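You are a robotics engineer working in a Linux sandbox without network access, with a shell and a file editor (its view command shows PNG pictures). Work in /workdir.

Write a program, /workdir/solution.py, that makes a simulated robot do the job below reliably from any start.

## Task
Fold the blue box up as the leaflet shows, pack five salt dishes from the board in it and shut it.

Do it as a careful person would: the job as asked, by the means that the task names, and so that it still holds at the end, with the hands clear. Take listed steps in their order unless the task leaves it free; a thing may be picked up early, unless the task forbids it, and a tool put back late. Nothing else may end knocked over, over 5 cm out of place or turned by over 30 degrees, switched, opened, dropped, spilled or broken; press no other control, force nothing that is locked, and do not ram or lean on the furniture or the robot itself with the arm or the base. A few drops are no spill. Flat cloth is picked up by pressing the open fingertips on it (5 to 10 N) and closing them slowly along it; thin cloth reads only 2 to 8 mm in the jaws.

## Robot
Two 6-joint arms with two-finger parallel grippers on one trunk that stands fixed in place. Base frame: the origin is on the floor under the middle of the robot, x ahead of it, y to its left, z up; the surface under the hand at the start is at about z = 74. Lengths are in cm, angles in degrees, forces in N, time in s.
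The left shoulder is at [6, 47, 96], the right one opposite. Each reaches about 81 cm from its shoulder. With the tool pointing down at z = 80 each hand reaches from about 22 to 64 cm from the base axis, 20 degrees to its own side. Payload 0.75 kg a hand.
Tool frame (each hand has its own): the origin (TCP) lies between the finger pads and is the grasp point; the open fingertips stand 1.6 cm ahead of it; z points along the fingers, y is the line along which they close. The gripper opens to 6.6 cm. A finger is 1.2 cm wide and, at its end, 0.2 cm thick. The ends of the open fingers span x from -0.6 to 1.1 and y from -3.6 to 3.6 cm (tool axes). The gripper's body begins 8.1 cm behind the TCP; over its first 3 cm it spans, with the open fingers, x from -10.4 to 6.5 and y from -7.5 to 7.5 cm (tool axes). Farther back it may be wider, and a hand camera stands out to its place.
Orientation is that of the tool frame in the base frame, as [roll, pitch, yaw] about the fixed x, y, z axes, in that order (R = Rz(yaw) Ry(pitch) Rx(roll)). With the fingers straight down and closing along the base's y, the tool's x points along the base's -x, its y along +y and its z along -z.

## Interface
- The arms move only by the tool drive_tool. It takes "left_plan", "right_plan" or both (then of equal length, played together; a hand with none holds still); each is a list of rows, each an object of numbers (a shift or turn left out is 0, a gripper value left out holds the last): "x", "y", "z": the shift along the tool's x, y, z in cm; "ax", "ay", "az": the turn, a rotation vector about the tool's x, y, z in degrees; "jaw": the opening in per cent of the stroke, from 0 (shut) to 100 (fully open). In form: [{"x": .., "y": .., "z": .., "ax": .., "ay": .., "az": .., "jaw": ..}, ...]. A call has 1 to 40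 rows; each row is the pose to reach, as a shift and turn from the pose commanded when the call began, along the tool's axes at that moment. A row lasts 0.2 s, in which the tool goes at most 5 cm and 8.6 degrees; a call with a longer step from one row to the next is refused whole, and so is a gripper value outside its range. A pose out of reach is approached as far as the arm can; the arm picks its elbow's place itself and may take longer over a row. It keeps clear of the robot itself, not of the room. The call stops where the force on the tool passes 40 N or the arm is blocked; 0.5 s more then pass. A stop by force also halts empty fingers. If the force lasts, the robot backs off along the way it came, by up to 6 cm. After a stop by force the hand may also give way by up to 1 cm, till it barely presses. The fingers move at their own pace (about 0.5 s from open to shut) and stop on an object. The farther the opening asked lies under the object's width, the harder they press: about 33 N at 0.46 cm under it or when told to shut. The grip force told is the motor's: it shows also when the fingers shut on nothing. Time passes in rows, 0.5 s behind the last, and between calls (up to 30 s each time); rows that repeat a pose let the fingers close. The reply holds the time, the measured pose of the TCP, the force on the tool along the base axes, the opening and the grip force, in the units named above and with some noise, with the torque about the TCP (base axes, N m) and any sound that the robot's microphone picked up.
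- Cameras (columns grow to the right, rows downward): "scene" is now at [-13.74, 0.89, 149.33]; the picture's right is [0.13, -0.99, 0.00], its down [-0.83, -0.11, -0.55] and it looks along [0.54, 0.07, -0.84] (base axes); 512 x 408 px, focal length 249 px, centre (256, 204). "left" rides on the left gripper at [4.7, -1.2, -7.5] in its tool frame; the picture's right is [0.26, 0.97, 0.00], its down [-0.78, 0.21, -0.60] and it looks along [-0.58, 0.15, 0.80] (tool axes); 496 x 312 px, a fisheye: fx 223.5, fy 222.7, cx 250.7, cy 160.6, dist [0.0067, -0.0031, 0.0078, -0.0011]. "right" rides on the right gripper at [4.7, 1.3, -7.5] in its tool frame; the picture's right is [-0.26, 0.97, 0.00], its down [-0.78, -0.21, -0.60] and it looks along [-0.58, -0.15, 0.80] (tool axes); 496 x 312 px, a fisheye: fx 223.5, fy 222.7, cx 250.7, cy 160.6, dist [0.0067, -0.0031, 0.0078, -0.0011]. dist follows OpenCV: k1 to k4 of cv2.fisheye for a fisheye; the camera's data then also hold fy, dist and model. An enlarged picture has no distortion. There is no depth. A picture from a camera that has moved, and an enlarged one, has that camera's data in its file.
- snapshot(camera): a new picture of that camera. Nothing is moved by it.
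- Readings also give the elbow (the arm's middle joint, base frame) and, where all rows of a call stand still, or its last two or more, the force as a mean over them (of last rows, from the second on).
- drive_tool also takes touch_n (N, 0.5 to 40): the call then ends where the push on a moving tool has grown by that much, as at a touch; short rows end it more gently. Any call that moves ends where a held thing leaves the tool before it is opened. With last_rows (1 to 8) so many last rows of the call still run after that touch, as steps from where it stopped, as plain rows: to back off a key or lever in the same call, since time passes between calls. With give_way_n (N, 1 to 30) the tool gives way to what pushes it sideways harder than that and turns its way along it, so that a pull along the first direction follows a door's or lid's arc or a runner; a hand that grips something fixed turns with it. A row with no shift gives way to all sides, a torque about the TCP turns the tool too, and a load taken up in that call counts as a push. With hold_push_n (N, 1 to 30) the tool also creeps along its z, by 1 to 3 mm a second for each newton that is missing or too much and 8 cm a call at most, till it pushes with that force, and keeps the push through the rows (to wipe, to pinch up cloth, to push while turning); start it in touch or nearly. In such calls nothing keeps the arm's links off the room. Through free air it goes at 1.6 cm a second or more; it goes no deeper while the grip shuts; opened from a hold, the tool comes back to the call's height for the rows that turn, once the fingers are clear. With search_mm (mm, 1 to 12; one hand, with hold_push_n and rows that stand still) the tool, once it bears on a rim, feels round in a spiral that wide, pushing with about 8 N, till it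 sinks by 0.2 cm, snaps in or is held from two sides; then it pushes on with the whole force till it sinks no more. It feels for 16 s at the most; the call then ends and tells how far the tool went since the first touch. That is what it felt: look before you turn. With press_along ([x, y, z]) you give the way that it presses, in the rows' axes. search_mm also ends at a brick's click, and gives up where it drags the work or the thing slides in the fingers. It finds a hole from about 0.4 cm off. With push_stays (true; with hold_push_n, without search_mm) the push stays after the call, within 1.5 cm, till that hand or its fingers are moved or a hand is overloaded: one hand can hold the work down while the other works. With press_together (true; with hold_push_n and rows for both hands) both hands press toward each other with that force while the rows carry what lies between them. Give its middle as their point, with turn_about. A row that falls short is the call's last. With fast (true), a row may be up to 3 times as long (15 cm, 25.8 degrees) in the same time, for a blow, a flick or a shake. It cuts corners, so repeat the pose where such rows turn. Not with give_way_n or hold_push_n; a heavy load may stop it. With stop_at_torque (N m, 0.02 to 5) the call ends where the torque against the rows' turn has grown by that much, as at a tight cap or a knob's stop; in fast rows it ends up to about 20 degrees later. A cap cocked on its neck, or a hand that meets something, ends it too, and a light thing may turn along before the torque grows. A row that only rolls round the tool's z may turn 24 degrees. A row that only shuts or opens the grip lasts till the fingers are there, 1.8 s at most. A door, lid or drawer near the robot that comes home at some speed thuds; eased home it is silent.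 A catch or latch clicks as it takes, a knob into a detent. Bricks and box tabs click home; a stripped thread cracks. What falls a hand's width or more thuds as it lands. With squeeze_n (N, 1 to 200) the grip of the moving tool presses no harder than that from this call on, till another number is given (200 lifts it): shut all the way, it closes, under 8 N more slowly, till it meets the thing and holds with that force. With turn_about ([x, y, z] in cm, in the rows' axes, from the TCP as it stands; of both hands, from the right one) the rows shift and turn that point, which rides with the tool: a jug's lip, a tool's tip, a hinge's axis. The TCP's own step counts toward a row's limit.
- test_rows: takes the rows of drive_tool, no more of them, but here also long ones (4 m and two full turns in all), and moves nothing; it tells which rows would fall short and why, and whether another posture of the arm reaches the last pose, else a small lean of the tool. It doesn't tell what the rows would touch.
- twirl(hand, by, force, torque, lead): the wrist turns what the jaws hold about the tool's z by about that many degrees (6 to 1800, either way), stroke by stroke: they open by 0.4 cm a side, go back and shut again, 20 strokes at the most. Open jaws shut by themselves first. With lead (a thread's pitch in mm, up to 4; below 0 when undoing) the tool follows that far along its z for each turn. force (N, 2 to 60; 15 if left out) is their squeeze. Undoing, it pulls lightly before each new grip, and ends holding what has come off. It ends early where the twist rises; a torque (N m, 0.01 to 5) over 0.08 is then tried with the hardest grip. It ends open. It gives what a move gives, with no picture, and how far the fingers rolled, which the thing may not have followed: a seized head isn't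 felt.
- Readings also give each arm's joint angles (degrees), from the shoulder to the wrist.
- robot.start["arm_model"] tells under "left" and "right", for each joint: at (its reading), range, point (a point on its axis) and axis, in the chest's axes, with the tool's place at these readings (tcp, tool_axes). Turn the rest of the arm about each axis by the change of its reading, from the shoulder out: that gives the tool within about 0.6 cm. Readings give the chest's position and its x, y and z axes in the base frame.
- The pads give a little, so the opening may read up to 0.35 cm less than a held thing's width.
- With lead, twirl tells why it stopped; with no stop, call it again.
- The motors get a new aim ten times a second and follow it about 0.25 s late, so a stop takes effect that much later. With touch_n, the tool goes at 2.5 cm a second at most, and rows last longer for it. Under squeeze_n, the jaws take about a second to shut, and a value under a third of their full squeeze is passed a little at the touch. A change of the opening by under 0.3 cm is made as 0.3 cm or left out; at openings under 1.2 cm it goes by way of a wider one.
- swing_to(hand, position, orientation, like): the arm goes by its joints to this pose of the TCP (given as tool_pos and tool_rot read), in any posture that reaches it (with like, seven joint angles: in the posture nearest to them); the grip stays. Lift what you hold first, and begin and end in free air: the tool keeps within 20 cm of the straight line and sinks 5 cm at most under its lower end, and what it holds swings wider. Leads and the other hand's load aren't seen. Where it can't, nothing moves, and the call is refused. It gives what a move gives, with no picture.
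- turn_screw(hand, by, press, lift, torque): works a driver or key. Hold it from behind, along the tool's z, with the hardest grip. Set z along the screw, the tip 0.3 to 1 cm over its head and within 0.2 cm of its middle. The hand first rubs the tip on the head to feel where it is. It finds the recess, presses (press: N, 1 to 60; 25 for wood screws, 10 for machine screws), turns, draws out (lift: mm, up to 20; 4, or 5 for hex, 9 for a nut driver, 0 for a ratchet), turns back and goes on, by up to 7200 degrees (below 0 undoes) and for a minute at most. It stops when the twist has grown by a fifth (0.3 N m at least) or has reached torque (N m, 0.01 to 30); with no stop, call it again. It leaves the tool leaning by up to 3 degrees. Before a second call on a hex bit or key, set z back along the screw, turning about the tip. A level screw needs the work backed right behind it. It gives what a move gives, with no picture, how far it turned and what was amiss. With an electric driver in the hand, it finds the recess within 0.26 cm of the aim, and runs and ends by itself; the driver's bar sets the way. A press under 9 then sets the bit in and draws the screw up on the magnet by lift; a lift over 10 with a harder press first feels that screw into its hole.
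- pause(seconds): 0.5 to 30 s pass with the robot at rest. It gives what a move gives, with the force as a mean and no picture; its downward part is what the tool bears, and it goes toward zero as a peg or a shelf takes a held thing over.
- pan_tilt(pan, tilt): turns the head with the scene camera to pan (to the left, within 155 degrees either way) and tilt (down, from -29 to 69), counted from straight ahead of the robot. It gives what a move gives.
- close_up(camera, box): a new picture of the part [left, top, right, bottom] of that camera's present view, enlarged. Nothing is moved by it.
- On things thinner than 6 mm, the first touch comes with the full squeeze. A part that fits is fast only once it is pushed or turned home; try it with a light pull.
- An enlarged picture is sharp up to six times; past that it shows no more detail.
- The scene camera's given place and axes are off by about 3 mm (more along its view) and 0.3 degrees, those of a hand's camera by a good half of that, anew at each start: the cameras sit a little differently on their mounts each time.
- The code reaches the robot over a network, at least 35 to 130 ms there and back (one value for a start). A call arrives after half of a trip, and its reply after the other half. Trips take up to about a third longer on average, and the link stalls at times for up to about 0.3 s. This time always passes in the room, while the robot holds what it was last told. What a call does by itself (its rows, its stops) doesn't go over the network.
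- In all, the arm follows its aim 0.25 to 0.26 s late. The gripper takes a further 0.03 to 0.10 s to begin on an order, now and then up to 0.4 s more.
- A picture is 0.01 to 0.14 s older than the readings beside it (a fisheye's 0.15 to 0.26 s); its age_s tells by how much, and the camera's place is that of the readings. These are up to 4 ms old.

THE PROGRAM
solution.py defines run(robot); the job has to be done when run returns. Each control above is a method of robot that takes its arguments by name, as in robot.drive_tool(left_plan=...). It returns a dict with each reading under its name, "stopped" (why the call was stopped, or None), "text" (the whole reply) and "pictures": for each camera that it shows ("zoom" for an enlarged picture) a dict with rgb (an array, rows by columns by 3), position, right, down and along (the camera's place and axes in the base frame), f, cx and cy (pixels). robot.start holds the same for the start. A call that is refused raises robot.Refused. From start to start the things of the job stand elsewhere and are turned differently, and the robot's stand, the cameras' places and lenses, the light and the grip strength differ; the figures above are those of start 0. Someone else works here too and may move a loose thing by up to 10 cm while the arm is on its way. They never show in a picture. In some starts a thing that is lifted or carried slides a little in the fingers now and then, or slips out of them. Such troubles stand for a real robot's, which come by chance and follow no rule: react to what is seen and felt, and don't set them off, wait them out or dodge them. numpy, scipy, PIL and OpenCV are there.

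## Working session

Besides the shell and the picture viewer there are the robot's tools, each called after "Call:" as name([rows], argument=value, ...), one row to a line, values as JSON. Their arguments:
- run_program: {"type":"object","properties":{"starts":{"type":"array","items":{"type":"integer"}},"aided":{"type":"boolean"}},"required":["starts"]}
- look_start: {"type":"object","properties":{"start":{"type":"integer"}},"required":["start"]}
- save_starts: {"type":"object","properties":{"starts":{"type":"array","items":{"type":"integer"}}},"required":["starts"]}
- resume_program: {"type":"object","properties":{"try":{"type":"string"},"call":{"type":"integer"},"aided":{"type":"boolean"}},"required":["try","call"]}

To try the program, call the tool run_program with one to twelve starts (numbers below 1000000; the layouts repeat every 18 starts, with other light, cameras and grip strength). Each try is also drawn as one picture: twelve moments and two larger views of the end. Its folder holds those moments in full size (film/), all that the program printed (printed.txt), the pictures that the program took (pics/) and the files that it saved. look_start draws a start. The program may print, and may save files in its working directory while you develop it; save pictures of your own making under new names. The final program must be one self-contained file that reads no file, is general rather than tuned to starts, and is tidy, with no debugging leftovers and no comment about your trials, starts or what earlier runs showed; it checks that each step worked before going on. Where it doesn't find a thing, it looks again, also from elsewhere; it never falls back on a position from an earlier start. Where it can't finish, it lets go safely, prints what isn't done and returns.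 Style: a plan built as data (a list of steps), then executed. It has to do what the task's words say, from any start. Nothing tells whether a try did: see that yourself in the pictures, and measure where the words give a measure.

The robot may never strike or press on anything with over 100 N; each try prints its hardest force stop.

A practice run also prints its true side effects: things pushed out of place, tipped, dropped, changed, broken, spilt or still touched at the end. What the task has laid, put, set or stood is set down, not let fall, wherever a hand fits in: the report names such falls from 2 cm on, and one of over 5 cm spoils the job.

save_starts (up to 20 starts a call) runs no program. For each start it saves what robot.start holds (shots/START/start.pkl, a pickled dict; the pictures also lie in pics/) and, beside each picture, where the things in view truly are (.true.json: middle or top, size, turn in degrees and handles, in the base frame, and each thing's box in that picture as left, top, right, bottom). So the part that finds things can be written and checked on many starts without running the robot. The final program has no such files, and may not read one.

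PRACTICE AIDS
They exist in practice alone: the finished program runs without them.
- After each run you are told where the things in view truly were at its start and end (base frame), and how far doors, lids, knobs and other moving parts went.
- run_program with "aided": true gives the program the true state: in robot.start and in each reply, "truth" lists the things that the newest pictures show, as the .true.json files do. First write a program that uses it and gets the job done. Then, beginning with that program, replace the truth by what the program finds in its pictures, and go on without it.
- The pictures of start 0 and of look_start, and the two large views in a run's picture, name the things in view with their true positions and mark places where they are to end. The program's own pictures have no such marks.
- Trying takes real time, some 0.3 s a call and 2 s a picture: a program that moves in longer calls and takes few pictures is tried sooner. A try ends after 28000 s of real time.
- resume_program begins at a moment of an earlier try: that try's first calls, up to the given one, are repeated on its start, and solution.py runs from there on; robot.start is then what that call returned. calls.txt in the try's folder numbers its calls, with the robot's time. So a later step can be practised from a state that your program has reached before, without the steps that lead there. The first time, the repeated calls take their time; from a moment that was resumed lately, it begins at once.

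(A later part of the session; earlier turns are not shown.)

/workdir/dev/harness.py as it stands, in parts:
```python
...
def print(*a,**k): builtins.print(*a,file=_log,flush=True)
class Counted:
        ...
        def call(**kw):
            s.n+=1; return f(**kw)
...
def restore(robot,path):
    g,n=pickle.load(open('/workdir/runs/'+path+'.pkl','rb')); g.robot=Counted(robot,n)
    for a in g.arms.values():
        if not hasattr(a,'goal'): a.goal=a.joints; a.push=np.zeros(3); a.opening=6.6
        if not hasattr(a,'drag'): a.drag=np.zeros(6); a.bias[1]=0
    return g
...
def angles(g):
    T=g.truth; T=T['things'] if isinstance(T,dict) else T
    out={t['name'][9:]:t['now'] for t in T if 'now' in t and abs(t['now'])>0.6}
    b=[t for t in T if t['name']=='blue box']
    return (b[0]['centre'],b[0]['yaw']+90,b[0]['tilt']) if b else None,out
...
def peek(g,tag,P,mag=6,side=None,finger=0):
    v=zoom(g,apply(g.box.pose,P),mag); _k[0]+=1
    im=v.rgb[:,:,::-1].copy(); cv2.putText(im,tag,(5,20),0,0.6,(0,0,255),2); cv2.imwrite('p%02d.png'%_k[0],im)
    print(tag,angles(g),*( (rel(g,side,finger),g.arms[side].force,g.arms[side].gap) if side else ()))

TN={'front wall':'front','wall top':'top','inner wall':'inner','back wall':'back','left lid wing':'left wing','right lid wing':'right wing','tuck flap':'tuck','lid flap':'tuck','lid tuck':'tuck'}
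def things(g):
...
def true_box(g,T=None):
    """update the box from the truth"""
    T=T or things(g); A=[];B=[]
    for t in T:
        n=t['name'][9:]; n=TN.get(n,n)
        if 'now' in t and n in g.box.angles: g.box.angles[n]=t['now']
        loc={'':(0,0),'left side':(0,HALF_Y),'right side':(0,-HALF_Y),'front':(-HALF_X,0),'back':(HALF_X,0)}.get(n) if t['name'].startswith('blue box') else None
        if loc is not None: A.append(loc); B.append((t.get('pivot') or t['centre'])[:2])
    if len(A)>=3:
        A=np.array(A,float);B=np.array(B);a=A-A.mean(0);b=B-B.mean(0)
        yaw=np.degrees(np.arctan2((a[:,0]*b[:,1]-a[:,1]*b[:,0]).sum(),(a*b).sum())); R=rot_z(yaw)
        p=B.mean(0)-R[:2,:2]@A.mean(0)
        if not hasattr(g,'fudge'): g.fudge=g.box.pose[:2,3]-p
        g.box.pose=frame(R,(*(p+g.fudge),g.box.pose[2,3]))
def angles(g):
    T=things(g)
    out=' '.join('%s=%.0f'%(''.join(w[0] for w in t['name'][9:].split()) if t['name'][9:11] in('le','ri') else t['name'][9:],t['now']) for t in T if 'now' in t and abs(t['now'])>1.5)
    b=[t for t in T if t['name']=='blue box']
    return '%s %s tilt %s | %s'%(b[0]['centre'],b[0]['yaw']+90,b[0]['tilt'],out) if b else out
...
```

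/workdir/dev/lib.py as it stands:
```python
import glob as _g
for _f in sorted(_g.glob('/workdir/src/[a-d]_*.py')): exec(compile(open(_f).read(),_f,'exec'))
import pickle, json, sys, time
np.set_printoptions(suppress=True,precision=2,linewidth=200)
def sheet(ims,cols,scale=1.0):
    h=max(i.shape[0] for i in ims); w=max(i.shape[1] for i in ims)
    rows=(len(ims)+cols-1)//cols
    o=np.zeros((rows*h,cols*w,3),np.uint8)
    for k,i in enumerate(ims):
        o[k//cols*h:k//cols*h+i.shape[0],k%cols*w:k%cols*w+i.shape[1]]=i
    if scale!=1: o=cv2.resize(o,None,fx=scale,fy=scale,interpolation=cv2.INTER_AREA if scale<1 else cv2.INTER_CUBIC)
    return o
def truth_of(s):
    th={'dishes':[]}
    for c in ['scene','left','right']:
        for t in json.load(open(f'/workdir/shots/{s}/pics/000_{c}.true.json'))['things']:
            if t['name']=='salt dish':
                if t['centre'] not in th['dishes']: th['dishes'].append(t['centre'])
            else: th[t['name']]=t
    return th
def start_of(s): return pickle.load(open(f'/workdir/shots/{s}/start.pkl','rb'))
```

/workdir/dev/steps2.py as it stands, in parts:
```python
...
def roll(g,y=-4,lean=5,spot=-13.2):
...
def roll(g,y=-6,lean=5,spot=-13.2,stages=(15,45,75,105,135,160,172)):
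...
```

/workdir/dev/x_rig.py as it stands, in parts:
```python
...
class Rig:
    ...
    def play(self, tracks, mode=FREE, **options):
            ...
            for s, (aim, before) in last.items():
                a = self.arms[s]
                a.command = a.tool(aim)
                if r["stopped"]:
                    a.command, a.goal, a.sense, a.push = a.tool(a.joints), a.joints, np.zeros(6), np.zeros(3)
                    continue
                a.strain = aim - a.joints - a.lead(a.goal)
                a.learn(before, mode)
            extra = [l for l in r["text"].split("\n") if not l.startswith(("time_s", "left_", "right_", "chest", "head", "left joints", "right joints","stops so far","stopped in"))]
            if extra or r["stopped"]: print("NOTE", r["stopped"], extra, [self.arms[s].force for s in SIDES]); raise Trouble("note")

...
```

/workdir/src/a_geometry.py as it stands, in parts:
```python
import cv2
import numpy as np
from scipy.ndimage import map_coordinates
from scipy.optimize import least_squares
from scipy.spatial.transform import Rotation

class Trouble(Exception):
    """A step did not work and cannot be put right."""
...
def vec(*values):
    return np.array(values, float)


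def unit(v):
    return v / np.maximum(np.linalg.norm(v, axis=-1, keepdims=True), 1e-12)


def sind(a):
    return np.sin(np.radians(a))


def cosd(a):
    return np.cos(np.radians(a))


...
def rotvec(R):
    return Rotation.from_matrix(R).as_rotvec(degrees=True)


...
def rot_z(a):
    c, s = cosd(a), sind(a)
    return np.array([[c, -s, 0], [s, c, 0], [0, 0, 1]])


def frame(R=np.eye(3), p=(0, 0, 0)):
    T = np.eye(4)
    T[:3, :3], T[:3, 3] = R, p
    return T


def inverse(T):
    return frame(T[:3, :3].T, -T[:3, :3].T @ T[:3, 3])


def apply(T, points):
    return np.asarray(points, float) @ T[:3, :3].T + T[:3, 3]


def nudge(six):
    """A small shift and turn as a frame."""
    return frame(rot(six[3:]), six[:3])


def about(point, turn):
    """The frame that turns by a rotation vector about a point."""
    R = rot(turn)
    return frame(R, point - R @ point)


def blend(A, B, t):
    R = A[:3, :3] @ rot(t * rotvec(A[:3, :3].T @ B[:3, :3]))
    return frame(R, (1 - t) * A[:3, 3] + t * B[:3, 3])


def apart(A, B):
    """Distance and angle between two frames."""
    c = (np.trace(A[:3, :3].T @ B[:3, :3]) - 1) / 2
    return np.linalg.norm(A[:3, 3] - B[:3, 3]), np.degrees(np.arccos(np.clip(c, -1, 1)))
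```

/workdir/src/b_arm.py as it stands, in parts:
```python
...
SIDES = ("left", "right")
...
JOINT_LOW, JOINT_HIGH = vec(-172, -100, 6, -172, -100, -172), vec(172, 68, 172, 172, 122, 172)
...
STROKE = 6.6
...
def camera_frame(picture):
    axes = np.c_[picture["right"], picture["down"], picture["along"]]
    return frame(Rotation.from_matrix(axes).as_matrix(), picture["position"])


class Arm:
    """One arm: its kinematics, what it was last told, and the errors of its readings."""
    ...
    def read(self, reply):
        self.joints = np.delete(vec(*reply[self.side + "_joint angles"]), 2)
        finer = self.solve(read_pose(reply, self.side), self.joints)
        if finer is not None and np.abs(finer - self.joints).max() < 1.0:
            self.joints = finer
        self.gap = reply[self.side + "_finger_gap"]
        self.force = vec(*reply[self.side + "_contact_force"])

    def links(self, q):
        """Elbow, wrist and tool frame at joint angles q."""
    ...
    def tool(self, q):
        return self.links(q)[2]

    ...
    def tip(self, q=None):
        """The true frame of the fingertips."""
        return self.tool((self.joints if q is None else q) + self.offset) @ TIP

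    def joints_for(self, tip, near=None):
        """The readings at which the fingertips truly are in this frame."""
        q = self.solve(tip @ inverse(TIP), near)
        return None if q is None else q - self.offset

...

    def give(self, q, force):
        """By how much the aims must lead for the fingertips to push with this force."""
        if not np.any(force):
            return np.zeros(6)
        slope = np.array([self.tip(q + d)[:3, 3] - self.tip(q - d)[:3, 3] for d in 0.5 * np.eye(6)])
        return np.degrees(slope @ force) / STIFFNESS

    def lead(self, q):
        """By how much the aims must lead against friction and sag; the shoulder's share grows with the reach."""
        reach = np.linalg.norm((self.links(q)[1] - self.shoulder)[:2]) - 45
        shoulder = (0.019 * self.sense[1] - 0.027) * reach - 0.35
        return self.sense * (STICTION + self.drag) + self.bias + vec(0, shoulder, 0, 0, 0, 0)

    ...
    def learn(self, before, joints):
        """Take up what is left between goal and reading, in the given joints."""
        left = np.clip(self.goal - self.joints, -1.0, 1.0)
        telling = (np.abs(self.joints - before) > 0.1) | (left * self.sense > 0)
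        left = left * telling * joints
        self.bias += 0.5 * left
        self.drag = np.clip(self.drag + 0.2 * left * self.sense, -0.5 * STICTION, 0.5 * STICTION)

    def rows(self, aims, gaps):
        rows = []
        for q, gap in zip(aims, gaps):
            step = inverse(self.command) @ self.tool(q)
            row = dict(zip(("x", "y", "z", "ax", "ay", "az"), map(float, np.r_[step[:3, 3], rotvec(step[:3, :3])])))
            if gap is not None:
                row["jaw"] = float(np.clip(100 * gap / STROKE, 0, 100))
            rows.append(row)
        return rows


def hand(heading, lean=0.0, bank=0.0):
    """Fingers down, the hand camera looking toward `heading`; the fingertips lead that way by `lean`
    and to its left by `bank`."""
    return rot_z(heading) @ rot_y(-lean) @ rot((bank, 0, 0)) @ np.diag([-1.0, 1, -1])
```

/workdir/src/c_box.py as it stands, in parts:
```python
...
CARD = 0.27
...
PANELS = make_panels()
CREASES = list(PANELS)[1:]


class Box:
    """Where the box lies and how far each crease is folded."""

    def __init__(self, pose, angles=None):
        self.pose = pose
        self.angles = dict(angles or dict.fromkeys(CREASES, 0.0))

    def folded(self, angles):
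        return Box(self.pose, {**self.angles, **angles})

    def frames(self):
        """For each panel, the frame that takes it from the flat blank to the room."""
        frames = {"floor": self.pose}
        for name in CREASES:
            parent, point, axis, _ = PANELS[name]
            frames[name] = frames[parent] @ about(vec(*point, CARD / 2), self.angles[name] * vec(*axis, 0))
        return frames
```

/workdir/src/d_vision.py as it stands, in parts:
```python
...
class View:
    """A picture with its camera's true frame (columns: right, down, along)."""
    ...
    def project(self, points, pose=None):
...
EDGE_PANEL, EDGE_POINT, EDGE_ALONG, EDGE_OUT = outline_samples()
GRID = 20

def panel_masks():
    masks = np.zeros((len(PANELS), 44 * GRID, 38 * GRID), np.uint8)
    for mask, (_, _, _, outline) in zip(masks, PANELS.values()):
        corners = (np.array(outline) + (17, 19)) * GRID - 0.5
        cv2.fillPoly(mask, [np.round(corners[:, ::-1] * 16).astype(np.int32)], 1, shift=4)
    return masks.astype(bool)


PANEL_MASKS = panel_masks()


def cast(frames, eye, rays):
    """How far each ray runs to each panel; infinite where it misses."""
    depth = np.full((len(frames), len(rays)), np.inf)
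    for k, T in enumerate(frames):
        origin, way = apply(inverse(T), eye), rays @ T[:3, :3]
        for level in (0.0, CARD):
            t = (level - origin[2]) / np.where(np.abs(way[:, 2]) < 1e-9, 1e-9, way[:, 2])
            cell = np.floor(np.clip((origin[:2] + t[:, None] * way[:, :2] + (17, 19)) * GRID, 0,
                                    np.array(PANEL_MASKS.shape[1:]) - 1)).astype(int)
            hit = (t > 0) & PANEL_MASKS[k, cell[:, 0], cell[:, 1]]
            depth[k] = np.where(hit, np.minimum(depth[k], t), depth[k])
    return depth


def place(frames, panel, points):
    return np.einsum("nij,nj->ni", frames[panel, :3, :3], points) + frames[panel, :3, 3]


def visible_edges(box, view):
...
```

```bash
cd /workdir; cat > src/c_hand.py <<'E'
# ---------------------------------------------------------------- the hand's shape, in the fingertips' frame

def finger_section(depth, count):
    """Points across the finger on the +y side, its inner face at y = 0."""
    return [(x, y, -depth) for x in np.linspace(-0.5 - 0.37 * depth, 0.5 + 0.21 * depth, count)
            for y in (0.096 * depth, 0.15 + 0.42 * depth)]


def block(x0, x1, y0, y1, z0, z1, spacing=1.4):
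    """Points on the faces of a block."""
    low, high = vec(x0, y0, z0), vec(x1, y1, z1)
    axes = [np.linspace(a, b, int(np.ceil((b - a) / spacing)) + 1) for a, b in zip(low, high)]
    points = np.stack(np.meshgrid(*axes), -1).reshape(-1, 3)
    return points[((points == low) | (points == high)).any(1)]


def planes(points):
    return np.unique(ConvexHull(points).equations.round(6), axis=0)


def outside(solid, points):
    """How far the points are at least from a convex solid; negative inside it."""
    return (points @ solid[:, :3].T + solid[:, 3]).max(1)


FINGER = np.concatenate([finger_section(depth, 7) for depth in np.arange(0, 7, 0.12)])
FINGER_COARSE = np.concatenate([finger_section(depth, 3) for depth in np.linspace(0, 8.8, 9)])
BODY_PARTS = [block(-4, 2.6, -7.5, 7.5, -11.4, -8.8), block(2.6, 6.2, -2.8, 2.8, -11, -8.6),
              block(-11.6, -2.5, -2.2, 2.2, -15.3, -11), block(-2.8, 2.8, -3.2, 3.2, -22, -11.4, 2.0)]
BODY = np.concatenate(BODY_PARTS)
FINGER_SOLID, BODY_SOLIDS = planes(FINGER_COARSE), [planes(part) for part in BODY_PARTS]
LINK_RADIUS = 3.2


def finger(which, gap, points=FINGER):
    return (points + vec(0, gap / 2, 0)) * vec(1, which, 1)


def hand_points(gap):
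    return np.r_[finger(1, gap, FINGER_COARSE), finger(-1, gap, FINGER_COARSE), BODY]


def hand_distance(pose, gap, points):
    """How far each point is from the fingers and from the rest of a hand."""
    local = apply(inverse(pose), points)
    body = np.min([outside(solid, local) for solid in BODY_SOLIDS], 0)
    local[:, 1] = np.abs(local[:, 1]) - gap / 2
    return outside(FINGER_SOLID, local), body


def touching(box, name, spot, R, which, gap, face=-1):
    """The frame of the fingertips at which one finger, its tip over a spot of a panel, just touches the panel's
    outer (-1) or inner (1) face. R is the hand's orientation in the room."""
    panel = box.frames()[name]
    local = inverse(panel) @ frame(R)
    local[:3, 3] = vec(*spot, 0) - local[:3, 1] * which * gap / 2
    points = apply(local, finger(which, gap))
    nearest = (face * points[on_panel(name, points), 2]).min()
    local[2, 3] += (1 + face) * CARD / 2 - face * nearest
    return panel @ local


E
python3 - <<'E'
import re
s=open('src/a_geometry.py').read()
s=s.replace("import cv2\n","import re\nfrom collections import namedtuple\nfrom itertools import product\n\nimport cv2\n").replace("from scipy.spatial.transform","from scipy.spatial import ConvexHull\nfrom scipy.spatial.transform")
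s=s.replace('''def inverse(T):''','''def shifted(T, by):
    return frame(T[:3, :3], T[:3, 3] + by)


def inverse(T):''')
open('src/a_geometry.py','w').write(s)
v=open('src/d_vision.py').read()
i=v.index("GRID = 20"); j=v.index("def cast(")
masks=v[i:j]; v=v[:i].rstrip()+"\n\n\n"+v[j:]
open('src/d_vision.py','w').write(v)
b=open('src/c_box.py').read()
b=b.replace("class Box:",masks.replace("PANEL_MASKS = panel_masks()\n",'''PANEL_MASKS = panel_masks()


def on_panel(name, points):
    """Which of these points of the flat blank lie within a panel's outline."""
    mask = PANEL_MASKS[list(PANELS).index(name)]
    cell = np.floor(np.clip((points[:, :2] + (17, 19)) * GRID, 0, np.array(mask.shape) - 1)).astype(int)
    return mask[cell[:, 0], cell[:, 1]]


def panel_points(name):
    """Points along a panel's outline and across its face."""
    corners = np.c_[PANELS[name][3], np.full(len(PANELS[name][3]), CARD / 2)]
    rim = [np.linspace(a, b, int(np.linalg.norm(b - a) / 0.7) + 1, endpoint=False)
           for a, b in zip(corners, np.roll(corners, -1, 0))]
    grid = np.array(list(product(np.arange(-15, 25, 1.3), np.arange(-16.9, 17, 1.3), [CARD / 2])))
    return np.concatenate(rim + [grid[on_panel(name, grid)]])


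PANEL_POINTS = {name: panel_points(name) for name in PANELS}
''')+"class Box:")
b=b.replace("CREASES = list(PANELS)[1:]\n\n\nGRID","CREASES = list(PANELS)[1:]\nGRID")
b=b.rstrip()+'''

    def at(self, *point):
        return apply(self.pose, point)

    def hand(self, heading, lean=0.0, bank=0.0):
        return self.pose[:3, :3] @ hand(heading, lean, bank)

    def tipped(self, name, angle):
        """The box turned about one of the floor's creases, with that panel left lying on the table."""
        _, point, axis, _ = PANELS[name]
        turn = about(vec(*point, CARD / 2), -angle * vec(*axis, 0))
        return Box(self.pose @ turn, {**self.angles, name: angle})

    def points(self, skip=()):
        """Points of all panels, and which of them belong to the panels in `skip`."""
        frames = self.frames()
        return (np.concatenate([apply(frames[name], p) for name, p in PANEL_POINTS.items()]),
                np.concatenate([np.full(len(p), name in skip) for name, p in PANEL_POINTS.items()]))


'''
open('src/c_box.py','w').write(b)
a=open('src/b_arm.py').read()
a=a.replace('''    def give(self, q, force):''','''    def limbs(self, q):
        """Points along the forearm."""
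        elbow, wrist, _ = self.links(q)
        return np.linspace(wrist, elbow, 9)

    def ease(self, q):
        """How far the arm is from its limits and its singular postures; 0 at the limit, 1 or more when at ease."""
        span = np.linalg.norm(self.links(q)[1] - self.shoulder)
        return min((59 - span) / 2, (span - 18) / 4, (q[4] - 10) / 6, (q - JOINT_LOW).min() / 4,
                   (JOINT_HIGH - q).min() / 4)

    def resign(self):
        """Take the present posture as the one that was asked for."""
        self.command, self.sense = self.tool(self.joints), np.zeros(6)

    def give(self, q, force):''')
i=a.index("    def rows(self"); j=a.index("def hand(")
a=a[:i].rstrip()+"\n\n\n"+a[j:]
open('src/b_arm.py','w').write(a)
E
cat > src/e_rig.py <<'E'
# ---------------------------------------------------------------- moving

FREE, LOADED, PRESSING = np.ones(6), vec(0, 1, 1, 0, 0, 0), np.zeros(6)     # the joints that correct their aims
ROW_KEYS = ("x", "y", "z", "ax", "ay", "az")
OTHER = {"left": "right", "right": "left"}

# A place on a hand's way: the fingertips' frame, the opening, the push, and the box's shape at that moment.
Way = namedtuple("Way", "pose gap force box", defaults=(np.zeros(3), None))


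class Blocked(Trouble):
    """A move was stopped on its way."""


def plan_rows(arm, aims, gaps):
    """The rows for these aims, long steps split, and for each row the aim that it leads to."""
    rows, index, last = [], [], arm.command
    for k, (q, gap) in enumerate(zip(aims, gaps)):
        pose = arm.tool(q)
        distance, angle = apart(last, pose)
        count = int(max(distance / 4.7, angle / 8.2)) + 1
        for part in range(1, count + 1):
            step = inverse(arm.command) @ blend(last, pose, part / count)
            rows.append(dict(zip(ROW_KEYS, map(float, np.r_[step[:3, 3], rotvec(step[:3, :3])])),
                             jaw=float(np.clip(100 * gap / STROKE, 0, 100))))
            index.append(k)
        last = pose
    return rows, index


class Rig:
    """Both arms, moved one at a time along tracks of (readings, opening, push)."""

    def __init__(self, robot):
        self.robot = robot
        self.arms = {side: Arm(side, robot.start) for side in SIDES}
        self.heard = ""

    def take(self, reply):
        for arm in self.arms.values():
            arm.read(reply)
        self.heard += reply["text"]

    def wait(self, seconds):
        self.take(self.robot.pause(seconds=seconds))

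    def drive(self, side, track, mode):
        """One call. Returns the number of the track's points that were reached."""
        arm = self.arms[side]
        path, gaps, forces = zip(*track)
        aims, before = arm.aims(path, forces), arm.joints
        rows, index = plan_rows(arm, aims, gaps)
        reply = self.robot.drive_tool(**{side + "_plan": rows})
        self.take(reply)
        short = re.search(r"out of reach.*?row (\d+)", reply["text"])
        if not reply["stopped"] and not short:
            arm.command, arm.opening, arm.push = arm.tool(aims[-1]), gaps[-1], forces[-1]
            arm.strain = aims[-1] - arm.joints - arm.lead(arm.goal)
            arm.learn(before, mode)
            return len(track)
        row = short or re.search(r"row (\d+)", reply["stopped"])
        last = index[min(int(row.group(1)), len(index)) - 1] if row else len(track) - 1
        arm.goal, arm.opening, arm.push = arm.joints, gaps[last], np.zeros(3)
        arm.command = arm.tool(arm.joints + arm.lead(arm.joints))
        if reply["stopped"]:
            for each in self.arms.values():
                each.resign()
        if short:
            raise Blocked(f"the {side} hand cannot reach its way")
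        return int(np.argmin([apart(arm.tip(q), arm.tip())[0] for q in path[:last + 1]]))

    def play(self, side, track, mode, stops=2):
        """Follow a track; after a stop by force the other hand takes up its work again and the rest goes slower."""
        while track:
            done = self.drive(side, track[:34], mode)
            stopped, track = done < len(track[:34]), track[done:]
            if stopped:
                other = self.arms[OTHER[side]]
                self.drive(OTHER[side], [(other.goal, other.opening, share * other.push) for share in (0.3, 0.7, 1)],
                           PRESSING)
                stops -= 1
                if stops < 0:
                    raise Blocked(f"the {side} hand meets too much force")
                starts = [self.arms[side].goal] + [point[0] for point in track]
                track = [(q, *point[1:]) for start, point in zip(starts, track)
                         for q in ((start + point[0]) / 2, point[0])]

    def track(self, side, ways, speed):
        arm = self.arms[side]
        last, q, track = Way(arm.tip(arm.goal), arm.opening, arm.push), arm.goal, []
        for way in ways:
            distance, angle = apart(last.pose, way.pose)
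            seconds = max(distance / speed, angle / 25, abs(way.gap - last.gap) / 8,
                          np.linalg.norm(way.force - last.force) / 20)
            for t in np.linspace(0, 1, max(1, int(np.ceil(seconds / 0.2))) + 1)[1:]:
                q = arm.joints_for(blend(last.pose, way.pose, t))
                if q is None:
                    raise Blocked(f"the {side} hand cannot reach its way")
                track.append((q, last.gap + t * (way.gap - last.gap), last.force + t * (way.force - last.force)))
            last = way
        return track

    def go(self, side, ways, speed=10.0, mode=FREE, settle=0, dwell=0):
        """Move straight from way to way; returns by how much the fingertips miss the last one."""
        arm, track = self.arms[side], self.track(side, ways, speed)
        self.play(side, track + track[-1:] * dwell, mode)
        for _ in range(settle):
            if apart(arm.tip(), ways[-1].pose)[0] > 0.1:
                self.play(side, track[-1:], mode)
        return arm.tip()[:3, 3] - ways[-1].pose[:3, 3]


# ---------------------------------------------------------------- keeping clear

PLATE_EDGE, PLATE_TOP = 17.5, 83.3      # the plate that the arms stand on
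AMPLE = 1.5                             # clearance that counts as enough


def arm_cloud(arm, ways):
    """What an arm takes up along its ways: points of the hand and of the forearm's axis."""
    return (np.concatenate([apply(way.pose, hand_points(way.gap)) for way in ways]),
            np.concatenate([arm.limbs(arm.joints_for(way.pose)) for way in ways]))


def clearance(arm, ways, table, things, other=None, touched=(), needed=-np.inf):
    """The least room that an arm has along its ways, in cm, its ease counted in; ends early once below `needed`.
    `things` are points to keep off, `other` is the other arm's cloud; the fingers may meet the `touched` panels."""
    least = AMPLE
    postures = [arm.joints_for(way.pose) for way in ways]
    if any(q is None for q in postures):
        return -np.inf
    least = min(least, AMPLE * min(arm.ease(q) for q in postures))
    for way, q in zip(ways, postures):
        if least < needed:
            break
        limbs, points = arm.limbs(q), apply(way.pose, hand_points(way.gap))
        middle = apply(way.pose, (0, 0, -10))
        rooms = [np.maximum(points[:, 0] - PLATE_EDGE, points[:, 2] - PLATE_TOP).min() - 0.7,
                 points[-len(BODY):, 2].min() - table]
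        cloud = things if other is None else np.r_[things, other[0]]
        near = cloud[np.linalg.norm(cloud - middle, axis=1) < 16]
        if len(near):
            rooms.append(np.min(hand_distance(way.pose, way.gap, near)))
        if other is not None:
            rooms.append(np.min(hand_distance(way.pose, way.gap, other[1])) - LINK_RADIUS)
            rooms.append(cdist(limbs, other[1]).min() - 2 * LINK_RADIUS)
        rooms.append(cdist(limbs, cloud[::3]).min() - LINK_RADIUS)
        if way.box is not None:
            card, meant = way.box.points(touched)
            fingers, body = hand_distance(way.pose, way.gap, card)
            rooms += [body.min(), fingers[~meant].min() + (1.0 if touched else 0.0)]
        least = min(least, *rooms)
    return least


E
sed -i 's/^from scipy.spatial.transform/from scipy.spatial.distance import cdist\nfrom scipy.spatial.transform/' src/a_geometry.py
sed -i "s/\[a-d\]_/[a-y]_/" dev/lib.py; python3 -c "
exec(open('/workdir/dev/lib.py').read()); print(len(BODY),len(FINGER_SOLID),[len(s) for s in BODY_SOLIDS],len(Box(frame()).points()[0]))"
```

```text
486 6 [6, 6, 6, 6] 1616
```

```bash
cd /workdir; cat > src/f_bench.py <<'E'
# ---------------------------------------------------------------- the work bench

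# A piece of work for one hand: the ways in, through the work and out again, and the panels that it may touch.
Stroke = namedtuple("Stroke", "enter work leave touched")
ROOMY = 1.0         # a posture with this clearance is taken without a further search


def all_ways(stroke):
    return stroke.enter + stroke.work + stroke.leave


class Bench(Rig):
    """The arms with what they know of the room."""

    def __init__(self, robot):
        super().__init__(robot)
        self.box, self.table = None, 74.0
        self.things = np.zeros((1, 3))
        self.holding = dict.fromkeys(SIDES)     # the way at which a hand presses on the card

    def here(self, side):
        arm = self.arms[side]
        return Way(arm.tip(arm.goal), arm.opening)

    def room(self, side, ways, other=None, touched=(), needed=-np.inf):
        return clearance(self.arms[side], ways, self.table, self.things, other, touched, needed)

    def choose(self, side, make, variants, other=None):
        """The first variant whose stroke has room enough, else the one with the most."""
        best = (-0.3, None)
        for variant in variants:
            stroke = make(*variant)
            room = self.room(side, all_ways(stroke), other, stroke.touched, best[0])
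            if room > best[0]:
                best = room, variant
            if room >= ROOMY:
                break
        if best[1] is None:
            raise Trouble(f"the {side} hand has no room for its work")
        self.note(side, make.__name__, best)
        return best[1]

    def note(self, *what):
        pass

    def above(self, way, height=7.0):
        """The same way with the lower fingertip lifted to a height over the table."""
        lowest = way.pose[2, 3] - abs(way.pose[2, 1]) * way.gap / 2
        return Way(shifted(way.pose, max(1.0, self.table + height - lowest) * Z_AXIS), way.gap, box=way.box)

    def route(self, side, goal):
        """The roomiest of some routes through the air, with its clearance."""
        arm, start = self.arms[side], self.here(side)
        q0, q1 = arm.goal, arm.joints_for(goal.pose)
        other = arm_cloud(self.arms[OTHER[side]], [self.here(OTHER[side])])
        count = int(max(apart(start.pose, goal.pose)[0] / 2.5, np.abs(q1 - q0).max() / 8)) + 3
        best = (-np.inf, None)
        for lift, straight in product((0, 4, 9, 15), (1, 0)):
            ways = []
            for t in np.linspace(0, 1, count + 1)[1:]:
                pose = arm.tip(q0 + t * (q1 - q0))
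                line = start.pose[:3, 3] + t * (goal.pose[:3, 3] - start.pose[:3, 3])
                rise = lift * min(1, 4 * t, 4 - 4 * t) * Z_AXIS
                ways.append(Way(shifted(pose, straight * (line - pose[:3, 3]) + rise), goal.gap, box=self.box))
            room = self.room(side, ways[:-1], other, needed=best[0])
            if room > best[0]:
                best = room, ways
            if room >= ROOMY:
                break
        return best

    def travel(self, side, goal):
        self.let_go(side)
        room, ways = self.route(side, goal)
        if room < 0.3 and not self.holding[OTHER[side]]:
            self.park(OTHER[side])
            room, ways = self.route(side, goal)
        if room < -0.3:
            raise Trouble(f"the {side} hand finds no way through")
        self.go(side, ways, speed=14)

    def park(self, side):
        """Take a hand out of the way, and out of the scene camera's view of the box."""
        s = SIGN[side]
        goal = Way(frame(hand(-40 * s), (36, 24 if s > 0 else -52, self.table + 16)), self.arms[side].opening)
        if apart(self.here(side).pose, goal.pose)[0] > 1:
            self.let_go(side)
            self.go(side, self.route(side, goal)[1], speed=14)

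    # -------------------------------------------- holding the card down

    def pressing(self, x, y, heading, lean, bank, gap, boxes, touched):
        """Fingertips on the card that lies on the table, while the box takes the given shapes."""
        pose = frame(self.box.hand(heading, lean, bank), self.box.at(x, y, CARD))
        pose = shifted(pose, (pose[2, 3] - apply(pose, hand_points(gap))[:, 2].min()) * Z_AXIS)
        down = Way(pose, gap, box=self.box)
        return Stroke([self.above(down), self.above(down, 1.3)], [down._replace(box=box) for box in boxes], [], touched)

    def press(self, side, stroke, force):
        self.travel(side, stroke.enter[0])
        self.go(side, stroke.enter[1:], settle=1)
        down = stroke.work[0]
        self.go(side, [down, Way(down.pose, down.gap, -force * Z_AXIS)], speed=2, mode=PRESSING)
        self.holding[side] = stroke

    def let_go(self, side):
        stroke, self.holding[side] = self.holding[side], None
        if stroke:
            self.go(side, stroke.enter[::-1], speed=12, mode=PRESSING)

    def bearing(self, side, point):
        """The way from an arm's shoulder to a point, in degrees from the box's x."""
        way = (point - self.arms[side].shoulder) @ self.box.pose[:3, :3]
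        return np.degrees(np.arctan2(way[1], way[0]))

    def hold_for(self, worker, stroke, spots, force=15.0, gap=STROKE, touched=("floor",), turns=(0, 25, -25, 50, -50)):
        """Let the other hand hold the card down at the first of the spots that leaves room for the stroke."""
        side = OTHER[worker]
        other = arm_cloud(self.arms[worker], all_ways(stroke)[::2] + stroke.work[-1:])
        boxes = [way.box for way in stroke.work[::-4]]
        now = self.holding[side]
        if now and now.touched == touched and min(
                np.linalg.norm(now.work[0].pose[:3, 3] - self.box.at(*spot, CARD)) for spot in spots) < 1.5:
            if self.room(side, [now.work[0]._replace(box=box) for box in boxes], other, touched) >= 0.7 * ROOMY:
                return

        def holder(spot, turn, lean):
            return self.pressing(*spot, self.bearing(side, self.box.at(*spot, 0)) + turn, lean, 0, gap, boxes, touched)

        variant = self.choose(side, holder, product(spots, turns, (12, 24, 36, 0)), other)
        self.let_go(worker)
        self.press(side, holder(*variant), force)

    # -------------------------------------------- folding with one finger

    def finger_way(self, box, name, spot, R, which, gap=STROKE, off=0.0):
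        """One finger at a panel's outer face, or `off` from it, and above the table."""
        pose = shifted(touching(box, name, spot, R, which, gap), -off * box.frames()[name][:3, 2])
        lowest = apply(pose, finger(which, gap)[:14])[:, 2].min()
        return Way(shifted(pose, max(0.0, self.table + 0.2 - lowest) * Z_AXIS), gap, box=box)

    def perform(self, side, stroke, wait, speed=4.0):
        self.travel(side, stroke.enter[0])
        self.go(side, stroke.enter[1:], settle=1)
        self.go(side, stroke.work, speed=speed, mode=LOADED)
        self.wait(wait)
        self.check(side)
        self.go(side, stroke.leave, speed=8, mode=LOADED)

    def check(self, side):
        pass


E
cat > src/g_folds.py <<'E'
FLAP = ("front", "top", "inner")


class Folder(Bench):
    """The folds of the leaflet."""

    def floor_spots(self, side, xs, nearest):
        """Places on the floor for a holding hand, from `nearest` back toward its own side."""
        s = SIGN[side]
        return [(x, y) for y in np.arange(nearest, 9.1 * s, 3.0 * s) for x in xs]

    def fold_side(self, side):
        """Bend a side wall well past upright, so that it springs back to standing."""
        s, name = SIGN[side], side + " side"

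        def overbend(bank, heading, x):
            R, start = self.box.hand(heading, 0, -s * bank), self.box.angles[name]

            def way(angle, off=0.0):
                return self.finger_way(self.box.folded({name: angle}), name, (x, s * (HALF_Y + 3.1)), R, s, off=off)

            first = way(start, 0.3)
            first = first._replace(pose=shifted(first.pose, 1.4 * s * self.box.pose[:3, 1]))
            back = [way(angle) for angle in np.arange(140, 79, -15)] + [way(72, 0.8)]
            return Stroke([self.above(first), first], [way(start, 0.3)] + [way(t) for t in np.linspace(start + 5, 153, 16)],
                          back + [self.above(back[-1])], (name, side + " front ear", side + " back ear"))

        variant = self.choose(side, overbend, product((30, 24, 36), (0, -12, 12), (0, -3, 3)))
        self.hold_for(side, overbend(*variant), self.floor_spots(OTHER[side], (0,), 1.0 * s))
        self.look()
        self.perform(side, overbend(*variant), 8)

    def fold_ear(self, side, end):
        s, e, name = SIGN[side], {"front": -1, "back": 1}[end], f"{side} {end} ear"

        def ear(bank, heading, lean):
            R, start = self.box.hand(heading, lean, -s * bank), self.box.angles[name]

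            def way(angle, off=0.0):
                height, radius = np.interp(angle, (20, 110), (0.8, 2.1)), np.interp(angle, (40, 100), (3.9, 3.3))
                spot = e * (EAR_X + radius), s * (HALF_Y + height)
                return self.finger_way(self.box.folded({name: angle}), name, spot, R, s, off=off)

            back = [way(angle) for angle in np.arange(140, 79, -15)] + [way(75, 0.5)]
            return Stroke([self.above(way(start, 1.0)), way(start, 1.0)], [way(t) for t in np.linspace(start, 152, 19)],
                          back + [self.above(back[-1])], (name, "floor", end))

        variant = self.choose(side, ear, product((30, 25, 36), (0, -15, 15, -30, 30), (0, -10)))
        self.hold_for(side, ear(*variant), self.floor_spots(OTHER[side], (0,), -2.0 * s))
        self.look()
        self.perform(side, ear(*variant), 6)

    def pin_for(self, stroke, name, spots):
        """The left hand's shut fingertips hold a panel on the table, close to its crease."""
        other = arm_cloud(self.arms["right"], all_ways(stroke))
        boxes = [way.box for way in stroke.work[::-3]]

        def pin(spot, turn, lean, bank):
            heading = self.bearing("left", self.box.at(*spot, 0)) + turn
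            return self.pressing(*spot, heading, lean, bank, 0.0, boxes, (name, "floor"))

        variant = self.choose("left", pin, product(spots, (0, -25, 25, -50), (12, 24, 36), (0, 12, -12)), other)
        self.press("left", pin(*variant), 16.0)

    def crease_by_lever(self, name):
        """Start the front or back crease: one hand pins that wall, the other lifts the floor by the right side."""
        e = {"front": -1, "back": 1}[name]

        def lever(lean, angle):
            wall = self.box.frames()["right side"]
            spot = apply(inverse(self.box.pose) @ wall, (-2.8 * e, -HALF_Y - 1.2, CARD / 2))
            R = wall[:3, :3] @ rot((90, 0, 0)) @ hand(0, e * lean)

            def way(tip, gap=0.0):
                box = self.box.tipped(name, tip)
                return Way(frame(rot(0.6 * e * tip * box.pose[:3, 1]) @ R, box.at(*spot)), gap, box=box)

            around = way(0, 2.5)
            return Stroke([self.above(around, 9), self.above(around, 4.8), around],
                          [way(t) for t in np.linspace(0, angle, 7)], [around, self.above(around, 9)],
                          ("right side", "floor"))

        variant = self.choose("right", lever, product((15, 5, 25), (52, 45)))
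        self.pin_for(lever(*variant), name, [(e * (HALF_X + 1.2), y) for y in (1, 4, 6)])
        self.look()
        stroke = lever(*variant)
        self.travel("right", stroke.enter[0])
        self.go("right", stroke.enter[1:2], settle=1)
        self.go("right", stroke.enter[2:], speed=5)
        self.go("right", stroke.work[:1], mode=PRESSING, dwell=2)
        self.go("right", stroke.work[1:], speed=5, mode=LOADED)
        self.wait(7)
        self.check("right")
        self.go("right", stroke.work[::-1], speed=10, mode=LOADED)
        self.let_go("left")
        self.go("right", stroke.leave, mode=PRESSING)

    def raise_front(self):
        def under_flap(x, bank, heading, lean):
            R, start = self.box.hand(heading, lean, bank), vec(*[self.box.angles[name] for name in FLAP])
            name, y = ("inner", -11.3) if x < -TOP_END else ("front", -11.8)

            def way(t, off=0.0):
                box = self.box.folded(dict(zip(FLAP, start + t * (vec(90, 7, 5) * (1, x < -TOP_END, x < -TOP_END) - start))))
                return self.finger_way(box, name, (x, y), R, -1, off=off)

            def beside(way):
                return way._replace(pose=shifted(way.pose, -2.6 * self.box.pose[:3, 1]))

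            first, back = way(0, 0.3), [way(t) for t in (0.85, 0.7, 0.55)] + [way(0.42, 0.2)]
            return Stroke([self.above(beside(first)), beside(first)], [first] + [way(t) for t in np.linspace(0.08, 1, 10)],
                          back + [beside(back[-1]), self.above(beside(back[-1]), 9)], FLAP)

        variant = self.choose("right", under_flap, product((-12.4, -11.5, -9.4), (30, 24), (10, 25, 40), (0, -12, -24)))
        self.hold_for("right", under_flap(*variant), self.floor_spots("left", (4.5,), 3.0), touched=("floor", "back"))
        self.look()
        self.perform("right", under_flap(*variant), 5)

    def roll_front(self):
        """One finger rolls the inner wall over the ears, the other backs the front wall; then they pinch."""
        def roll(y, lean, heading):
            start = min(self.box.angles["front"], 80) - 90

            def way(turn, off=0.0):
                """`turn` is the sum of the top's and the inner wall's angles; below 0, what the front wall lacks."""
                knots = (start, 0, 20, 130, 180)
                box = self.box.folded({"front": 90 + min(turn, 0), "top": np.interp(turn, knots, (1, 7, 20, 92, 90)),
                                       "inner": np.interp(turn, knots, (1, 5, 8, 38, 90))})
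                tilt, s = np.interp(turn, (-40, 0, 45, 100), (0, 22, 25, 0)), np.sign(heading)
                R = self.box.hand(heading, s * lean, -s * tilt)
                pose = self.finger_way(box, "inner", (-13.2, y), R, -s, 0.0, off).pose
                spare = np.interp(turn, (95, 125), (0.8, 0.17))
                gap = max(0.0, (apply(inverse(box.pose), pose[:3, 3])[0] + HALF_X + spare) / cosd(tilt))
                return Way(pose @ frame(p=(0, s * gap / 2, 0)), gap, box=box)

            first, last = way(start, 0.8), way(180)
            opened = last._replace(gap=3.0)
            return Stroke([self.above(first, 12), first],
                          [way(t) for t in np.arange(start, 174, 8.0)] + [last._replace(gap=0.5)],
                          [opened, self.above(opened, 10)], FLAP)

        variant = self.choose("right", roll, product((-3, -6), (5, 15), (90, -90)))
        self.hold_for("right", roll(*variant), self.floor_spots("left", (4.9,), 3.0), touched=("floor", "back"))
        self.look()
        self.perform("right", roll(*variant), 2)


E
cat > dev/h2.py <<'E'
exec(open('/workdir/dev/lib.py').read())
import builtins,os
_log=open('log.txt','w')
def print(*a,**k): builtins.print(*a,file=_log,flush=True)
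class Counted:
    def __init__(s,robot,n=0): s.r=robot;s.n=n;s.start=robot.start;s.Refused=robot.Refused
    def __getattr__(s,k):
        f=getattr(s.r,k)
        def call(**kw):
            s.n+=1; r=f(**kw)
            extra=[l for l in r['text'].split('\n') if k in('drive_tool','pause') and not l.startswith(("time_s","left_","right_","chest","head","left joints","right joints","stops so far","stopped in"))]
            if extra or r['stopped']: print('NOTE',s.n,(r['stopped'] or '')[:90],extra)
            return r
        return call
TN={'front wall':'front','wall top':'top','inner wall':'inner','back wall':'back','left lid wing':'left wing','right lid wing':'right wing','lid flap':'tuck'}
def short(n): return ''.join(w[0] for w in n.split()) if ' ' in n else n
def things(r):
    T=r['truth']; return T['things'] if isinstance(T,dict) else T
_k=[0]
class Dev(Folder):
    cams=('scene',); mag=3.5; focus=(2,0,2)
    def note(s,*w): print('  ',*[('%.1f %s'%(x[0],np.round(np.hstack(x[1]),1)) if isinstance(x,tuple) else x) for x in w])
    def save(s,name=None):
        d={k:v for k,v in s.__dict__.items() if k!='robot'}; pickle.dump((d,s.robot.n),open((name or 'c%d'%s.robot.n)+'.pkl','wb'))
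    def zoom(s,P,mag):
        v=s.scene; u=v.project(np.array(P,float)); w,h=256/mag,204/mag; u=np.clip(u,(w,h),(512-w,408-h))
        r=s.robot.close_up(camera='scene',box=[int(u[0]-w),int(u[1]-h),int(u[0]+w),int(u[1]+h)]); p=r['pictures']['zoom']
        return View(p,camera_frame(p)@nudge(s.scene_error)),r
    def peek(s,tag='',update=False,side=None,cams=(),pic=True):
        v,r=s.zoom(s.box.at(*s.focus),s.mag); T={t['name']:t for t in things(r)}
        for c in cams:
            r=s.robot.snapshot(camera=c); T.update({t['name']:t for t in things(r)})
        if pic:
            _k[0]+=1; im=v.rgb[:,:,::-1].copy(); cv2.putText(im,'[%d] %s'%(s.robot.n,tag),(5,20),0,0.6,(0,0,255),2); cv2.imwrite('p%02d.png'%_k[0],im)
        A={TN.get(n[9:],n[9:]):t['now'] for n,t in T.items() if 'now' in t}; b=T.get('blue box')
        txt='[%d] %s %s | %s'%(s.robot.n,tag,'%s %d tilt %d'%(b['centre'][:2],b['yaw']+90,b['tilt']) if b else '',' '.join('%s=%.0f'%(short(n),A[n]) for n in CREASES if n in A and abs(A[n])>1.5 and abs(A[n]-s.shown.get(n,0))>1.5))
        s.shown.update(A)
        if side: a=s.arms[side]; txt+=' tip %s F %s gap %.2f'%(apply(inverse(s.box.pose),a.tip()[:3,3]),a.force.round(),a.gap)
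        print(txt)
        if update:
            s.box=s.box.folded(A); P=[];Q=[]
            for n,t in T.items():
                loc={'':(0,0),'left side':(0,HALF_Y),'right side':(0,-HALF_Y),'front':(-HALF_X,0),'back':(HALF_X,0)}.get(TN.get(n[9:],n[9:])) if n.startswith('blue box') else None
                if loc is not None: P.append(loc); Q.append((t.get('pivot') or t['centre'])[:2])
            if len(P)>=3:
                P=np.array(P,float);Q=np.array(Q);a=P-P.mean(0);b=Q-Q.mean(0)
                R=rot_z(np.degrees(np.arctan2((a[:,0]*b[:,1]-a[:,1]*b[:,0]).sum(),(a*b).sum()))); p=Q.mean(0)-R[:2,:2]@P.mean(0)
                if not hasattr(s,'fudge'): s.fudge=s.box.pose[:2,3]-p
                s.box.pose=frame(R,(*(p+s.fudge),s.table))
        s.save()
    def look(s,tag='look',pic=False,cams=()): s.peek(tag,True,pic=pic,cams=cams)
    def see(s,tag,cams=()): s.look(tag,True,cams)
    def check(s,side): s.peek('held',side=side)
def true_things(start,easel):
    t=truth_of(start); P=[]
    for d in t['dishes']: P+=[(d[0]+2.05*cosd(a),d[1]+2.05*sind(a),z) for a in range(0,360,24) for z in (76.4,77.6)]
    if 'board' in t: P+=list(apply(frame(rot_z(t['board']['yaw']),t['board']['centre']),block(-8,8,-12.5,12.5,0.59,0.6,1.0)))
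    a,b=np.array(easel,float); n=unit(vec((b-a)[1],-(b-a)[0])); n*=np.sign(n[0])
    P+=[(*(p+n*0.25*h),74+h) for p in np.linspace(a,b,24) for h in np.arange(0,40,1.5)]
    return np.array(P)
def load(robot,path,cls=None):
    g=(cls or Dev).__new__(cls or Dev)
    o,n=pickle.load(open('/workdir/runs/'+path+'.pkl','rb'))
    g.__dict__.update(o); g.robot=Counted(robot,n); g.shown={}
    return g
E
cat > dev/conv.py <<'E'
import sys; sys.path.insert(0,'/workdir/dev')
import os; os.chdir('/tmp')
import harness, h2, pickle, numpy as np
from h2 import *
for p,hold in (('032_start8/c197',True),('007_start8/cal',False)):
    g,n=pickle.load(open('/workdir/runs/'+p+'.pkl','rb'))
    arms={}
    for s,a in g.arms.items():
        b=Arm.__new__(Arm); b.__dict__.update(a.__dict__); arms[s]=b
        if not hasattr(b,'goal'): b.goal=b.joints; b.push=np.zeros(3); b.opening=6.6
        if not hasattr(b,'drag'): b.drag=np.zeros(6); b.bias[1]=0
    v=View.__new__(View); v.__dict__.update(g.scene.__dict__)
    d=dict(arms=arms,heard='',box=Box(g.box.pose,g.box.angles),table=g.box.pose[2,3],things=true_things(8,((59,8),(62,-25))),holding=dict.fromkeys(SIDES),scene=v,scene_error=g.scene_error)
    if hasattr(g,'fudge'): d['fudge']=g.fudge
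    if hold:
        T=arms['left'].tip(arms['left'].goal); d['holding']['left']=Stroke([Way(shifted(T,(0,0,7)),6.6),Way(shifted(T,(0,0,1)),6.6)],[Way(T,6.6)],[],('floor',))
    pickle.dump((d,n),open('/workdir/runs/'+p+'n.pkl','wb'))
E
sed -i "s/\[a-y\]_/[a-y]_/" dev/lib.py; sed -i 's/^FREE, STIFF, SOFT.*/FREE, STIFF, SOFT = np.ones(6), vec(0,1,1,0,0,0), np.zeros(6)/' dev/x_rig.py; python3 dev/conv.py
cat > dev/fake.py <<'E'
"""runs steps against a perfect robot with no physics, to try the planning"""
import sys,os; sys.path.insert(0,'/workdir/dev'); os.chdir('/tmp')
import h2
from h2 import *
h2._log=sys.stdout
class Fake(Dev):
    def drive(s,side,track,mode):
        a=s.arms[side]; path,gaps,forces=zip(*track); aims=a.aims(path,forces); rows,_=plan_rows(a,aims,gaps); assert len(rows)<=40
        a.command,a.opening,a.push,a.joints,a.gap=a.tool(aims[-1]),gaps[-1],forces[-1],path[-1],gaps[-1]; s.calls+=1; s.rows+=len(rows); return len(track)
    def wait(s,t): pass
    def peek(s,*a,**k): pass
class NoRobot: start=None; Refused=None
def fake(path):
    g=load(NoRobot,path,Fake); g.calls=g.rows=0; return g
E
python3 - <<'E'
exec(open('/workdir/dev/fake.py').read())
g=fake('032_start8/c197n'); t=time.time()
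g.crease_by_lever('front'); print(time.time()-t); g.box.angles['front']=15
g.raise_front(); print(time.time()-t); g.box.angles['front']=54
g.roll_front(); print(time.time()-t,g.calls,g.rows)
E
```

```text
   right lever 1.0 [ 5 45]
   left pin 1.2 [ -7.3   1.   25.   24.  -12. ]
0.17461657524108887
   right under_flap 1.4 [-12.4  30.   10.  -12. ]
   left holder 1.5 [  4.5   6.  -25.   24. ]
0.3704562187194824
   right roll 1.4 [-3  5 90]
   left holder 1.5 [  4.9   6.  -50.   36. ]
0.724625825881958 27 248
```

```bash
cd /workdir; python3 - <<'E'
s=open('src/g_folds.py').read()
s=s.replace("def lever(lean, angle):","def lever(angle, lean):").replace("product((15, 5, 25), (52, 45))","product((52, 45), (15, 5, -5, 25))")
open('src/g_folds.py','w').write(s)
E
cat > solution.py <<'E'
import sys; sys.path.insert(0,'/workdir/dev')
from h2 import *
def run(robot):
    g=load(robot,'032_start8/c197n')
    g.crease_by_lever('front'); g.see('levered')
    g.raise_front(); g.see('raised',('right',))
    def perform(side,stroke,wait):
        g.travel(side,stroke.enter[0]); g.go(side,stroke.enter[1:],settle=1)
        for k in range(0,len(stroke.work),4):
            w=stroke.work[k:k+4]; g.go(side,w,speed=4,mode=LOADED); g.peek('roll %s'%np.round([w[-1].box.angles[n] for n in FLAP]),side=side)
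        g.wait(wait); g.go(side,stroke.leave,speed=8,mode=LOADED)
    g.perform=perform; g.save=lambda *a:None
    g.roll_front(); del g.perform, g.save; g.see('rolled',('right',))
E
```

```text
(no output)
```

Call:
resume_program(try="032_start8", call=197, aided=true)

```text
start 8: the program ran to its end; ended at 377 s after 62 calls; force stops 2, the hardest at 43 N; side effects: gift box is still touched; gift box back is still touched; picture: runs/045_start8/film.png
truly, at the start (base frame, cm): blue box middle [35.4, -13.8, 74.1], turned -86.0 degrees; salt dish middle [46.4, 22.6, 76.4], turned -100.0 degrees; blue box inside top [35.6, -13.8, 74.3], turned -86.0 degrees; salt dish middle [33.2, 17.3, 76.4], turned -100.0 degrees; salt dish middle [38.5, 24.0, 76.4], turned -100.0 degrees; salt dish middle [41.1, 15.8, 76.4], turned -100.0 degrees; salt dish middle [30.6, 25.5, 76.4], turned -100.0 degrees; board middle [37.8, 20.3, 74.6], turned -100.0 degrees; blue box left side middle [34.2, 1.3, 74.1], turned to 0.0 degrees (shut 90.0, open 0.0); blue box left back ear middle [42.3, 1.9, 74.1], turned to 0.0 degrees (shut 90.0, open 0.0); blue box left front ear middle [26.0, 0.6, 74.1], turned to 0.0 degrees (shut 90.0, open 0.0); blue box back wall middle [43.5, -13.1, 74.1], turned to -0.0 degrees (shut 90.0, open 0.0); blue box front wall middle [27.3, -14.4, 74.1], turned to -0.0 degrees (shut 90.0, open 0.0); blue box wall top middle [25.0, -14.6, 74.1], turned to -0.0 degrees (shut 90.0, open 0.0); blue box inner wall middle [22.8, -14.8, 74.1], turned to 0.0 degrees (shut 90.0, open 0.0); blue box left lid wing middle [50.3, 1.6, 74.1], turned to 0.0 degrees (shut 90.0, open 0.0)
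truly, at the end (base frame, cm): blue box middle [35.3, -12.9, 74.1], turned -86.0 degrees; salt dish middle [46.4, 22.6, 76.4], turned -100.0 degrees; blue box inside top [35.5, -12.8, 74.3], turned -86.0 degrees; salt dish middle [33.2, 17.3, 76.4], turned -100.0 degrees; salt dish middle [38.5, 24.0, 76.4], turned -100.0 degrees; salt dish middle [41.1, 15.8, 76.4], turned -100.0 degrees; salt dish middle [30.6, 25.5, 76.4], turned -100.0 degrees; blue box left back ear middle [40.6, -0.7, 76.7], turned to 82.6 degrees (shut 90.0, open 0.0); blue box inner wall middle [29.3, -13.3, 79.1], turned to 1.5 degrees (shut 90.0, open 0.0); blue box back wall middle [43.4, -12.3, 74.1], turned to 0.1 degrees (shut 90.0, open 0.0); blue box wall top middle [27.5, -13.4, 77.8], turned to 81.7 degrees (shut 90.0, open 0.0); blue box left side middle [34.3, 0.9, 76.0], turned to 70.4 degrees (shut 90.0, open 0.0); blue box front wall middle [28.2, -13.4, 75.9], turned to 60.3 degrees (shut 90.0, open 0.0); blue box left front ear middle [29.0, -1.7, 76.8], turned to 97.3 degrees (shut 90.0, open 0.0); blue box right front ear middle [30.6, -24.8, 76.8], turned to 97.2 degrees (shut 90.0, open 0.0); blue box lid middle [51.0, -11.7, 74.2], turned to 0.0 degrees (shut 90.0, open 0.0)
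truly, parts that move: blue box left side turns from 90 (shut) to 0 (open) degrees: 0 at the start, 0 to 83.4 on the way, 70.4 at the end; blue box left back ear turns from 90 (shut) to 0 (open) degrees: 0 at the start, 0 to 82.7 on the way, 82.6 at the end; blue box left front ear turns from 90 (shut) to 0 (open) degrees: 0 at the start, 0 to 167.6 on the way, 97.3 at the end; blue box back wall turns from 90 (shut) to 0 (open) degrees: -0 at the start, -0.1 to 0.1 on the way, 0.1 at the end; blue box front wall turns from 90 (shut) to 0 (open) degrees: -0 at the start, -0 to 104 on the way, 60.3 at the end; blue box wall top turns from 90 (shut) to 0 (open) degrees: -0 at the start, -0 to 142.8 on the way, 81.7 at the end; blue box inner wall turns from 90 (shut) to 0 (open) degrees: 0 at the start, 0 to 12.6 on the way, 1.5 at the end; blue box left lid wing turns from 90 (shut) to 0 (open) degrees: 0 at the start, 0 to 0 on the way, 0 at the end
```

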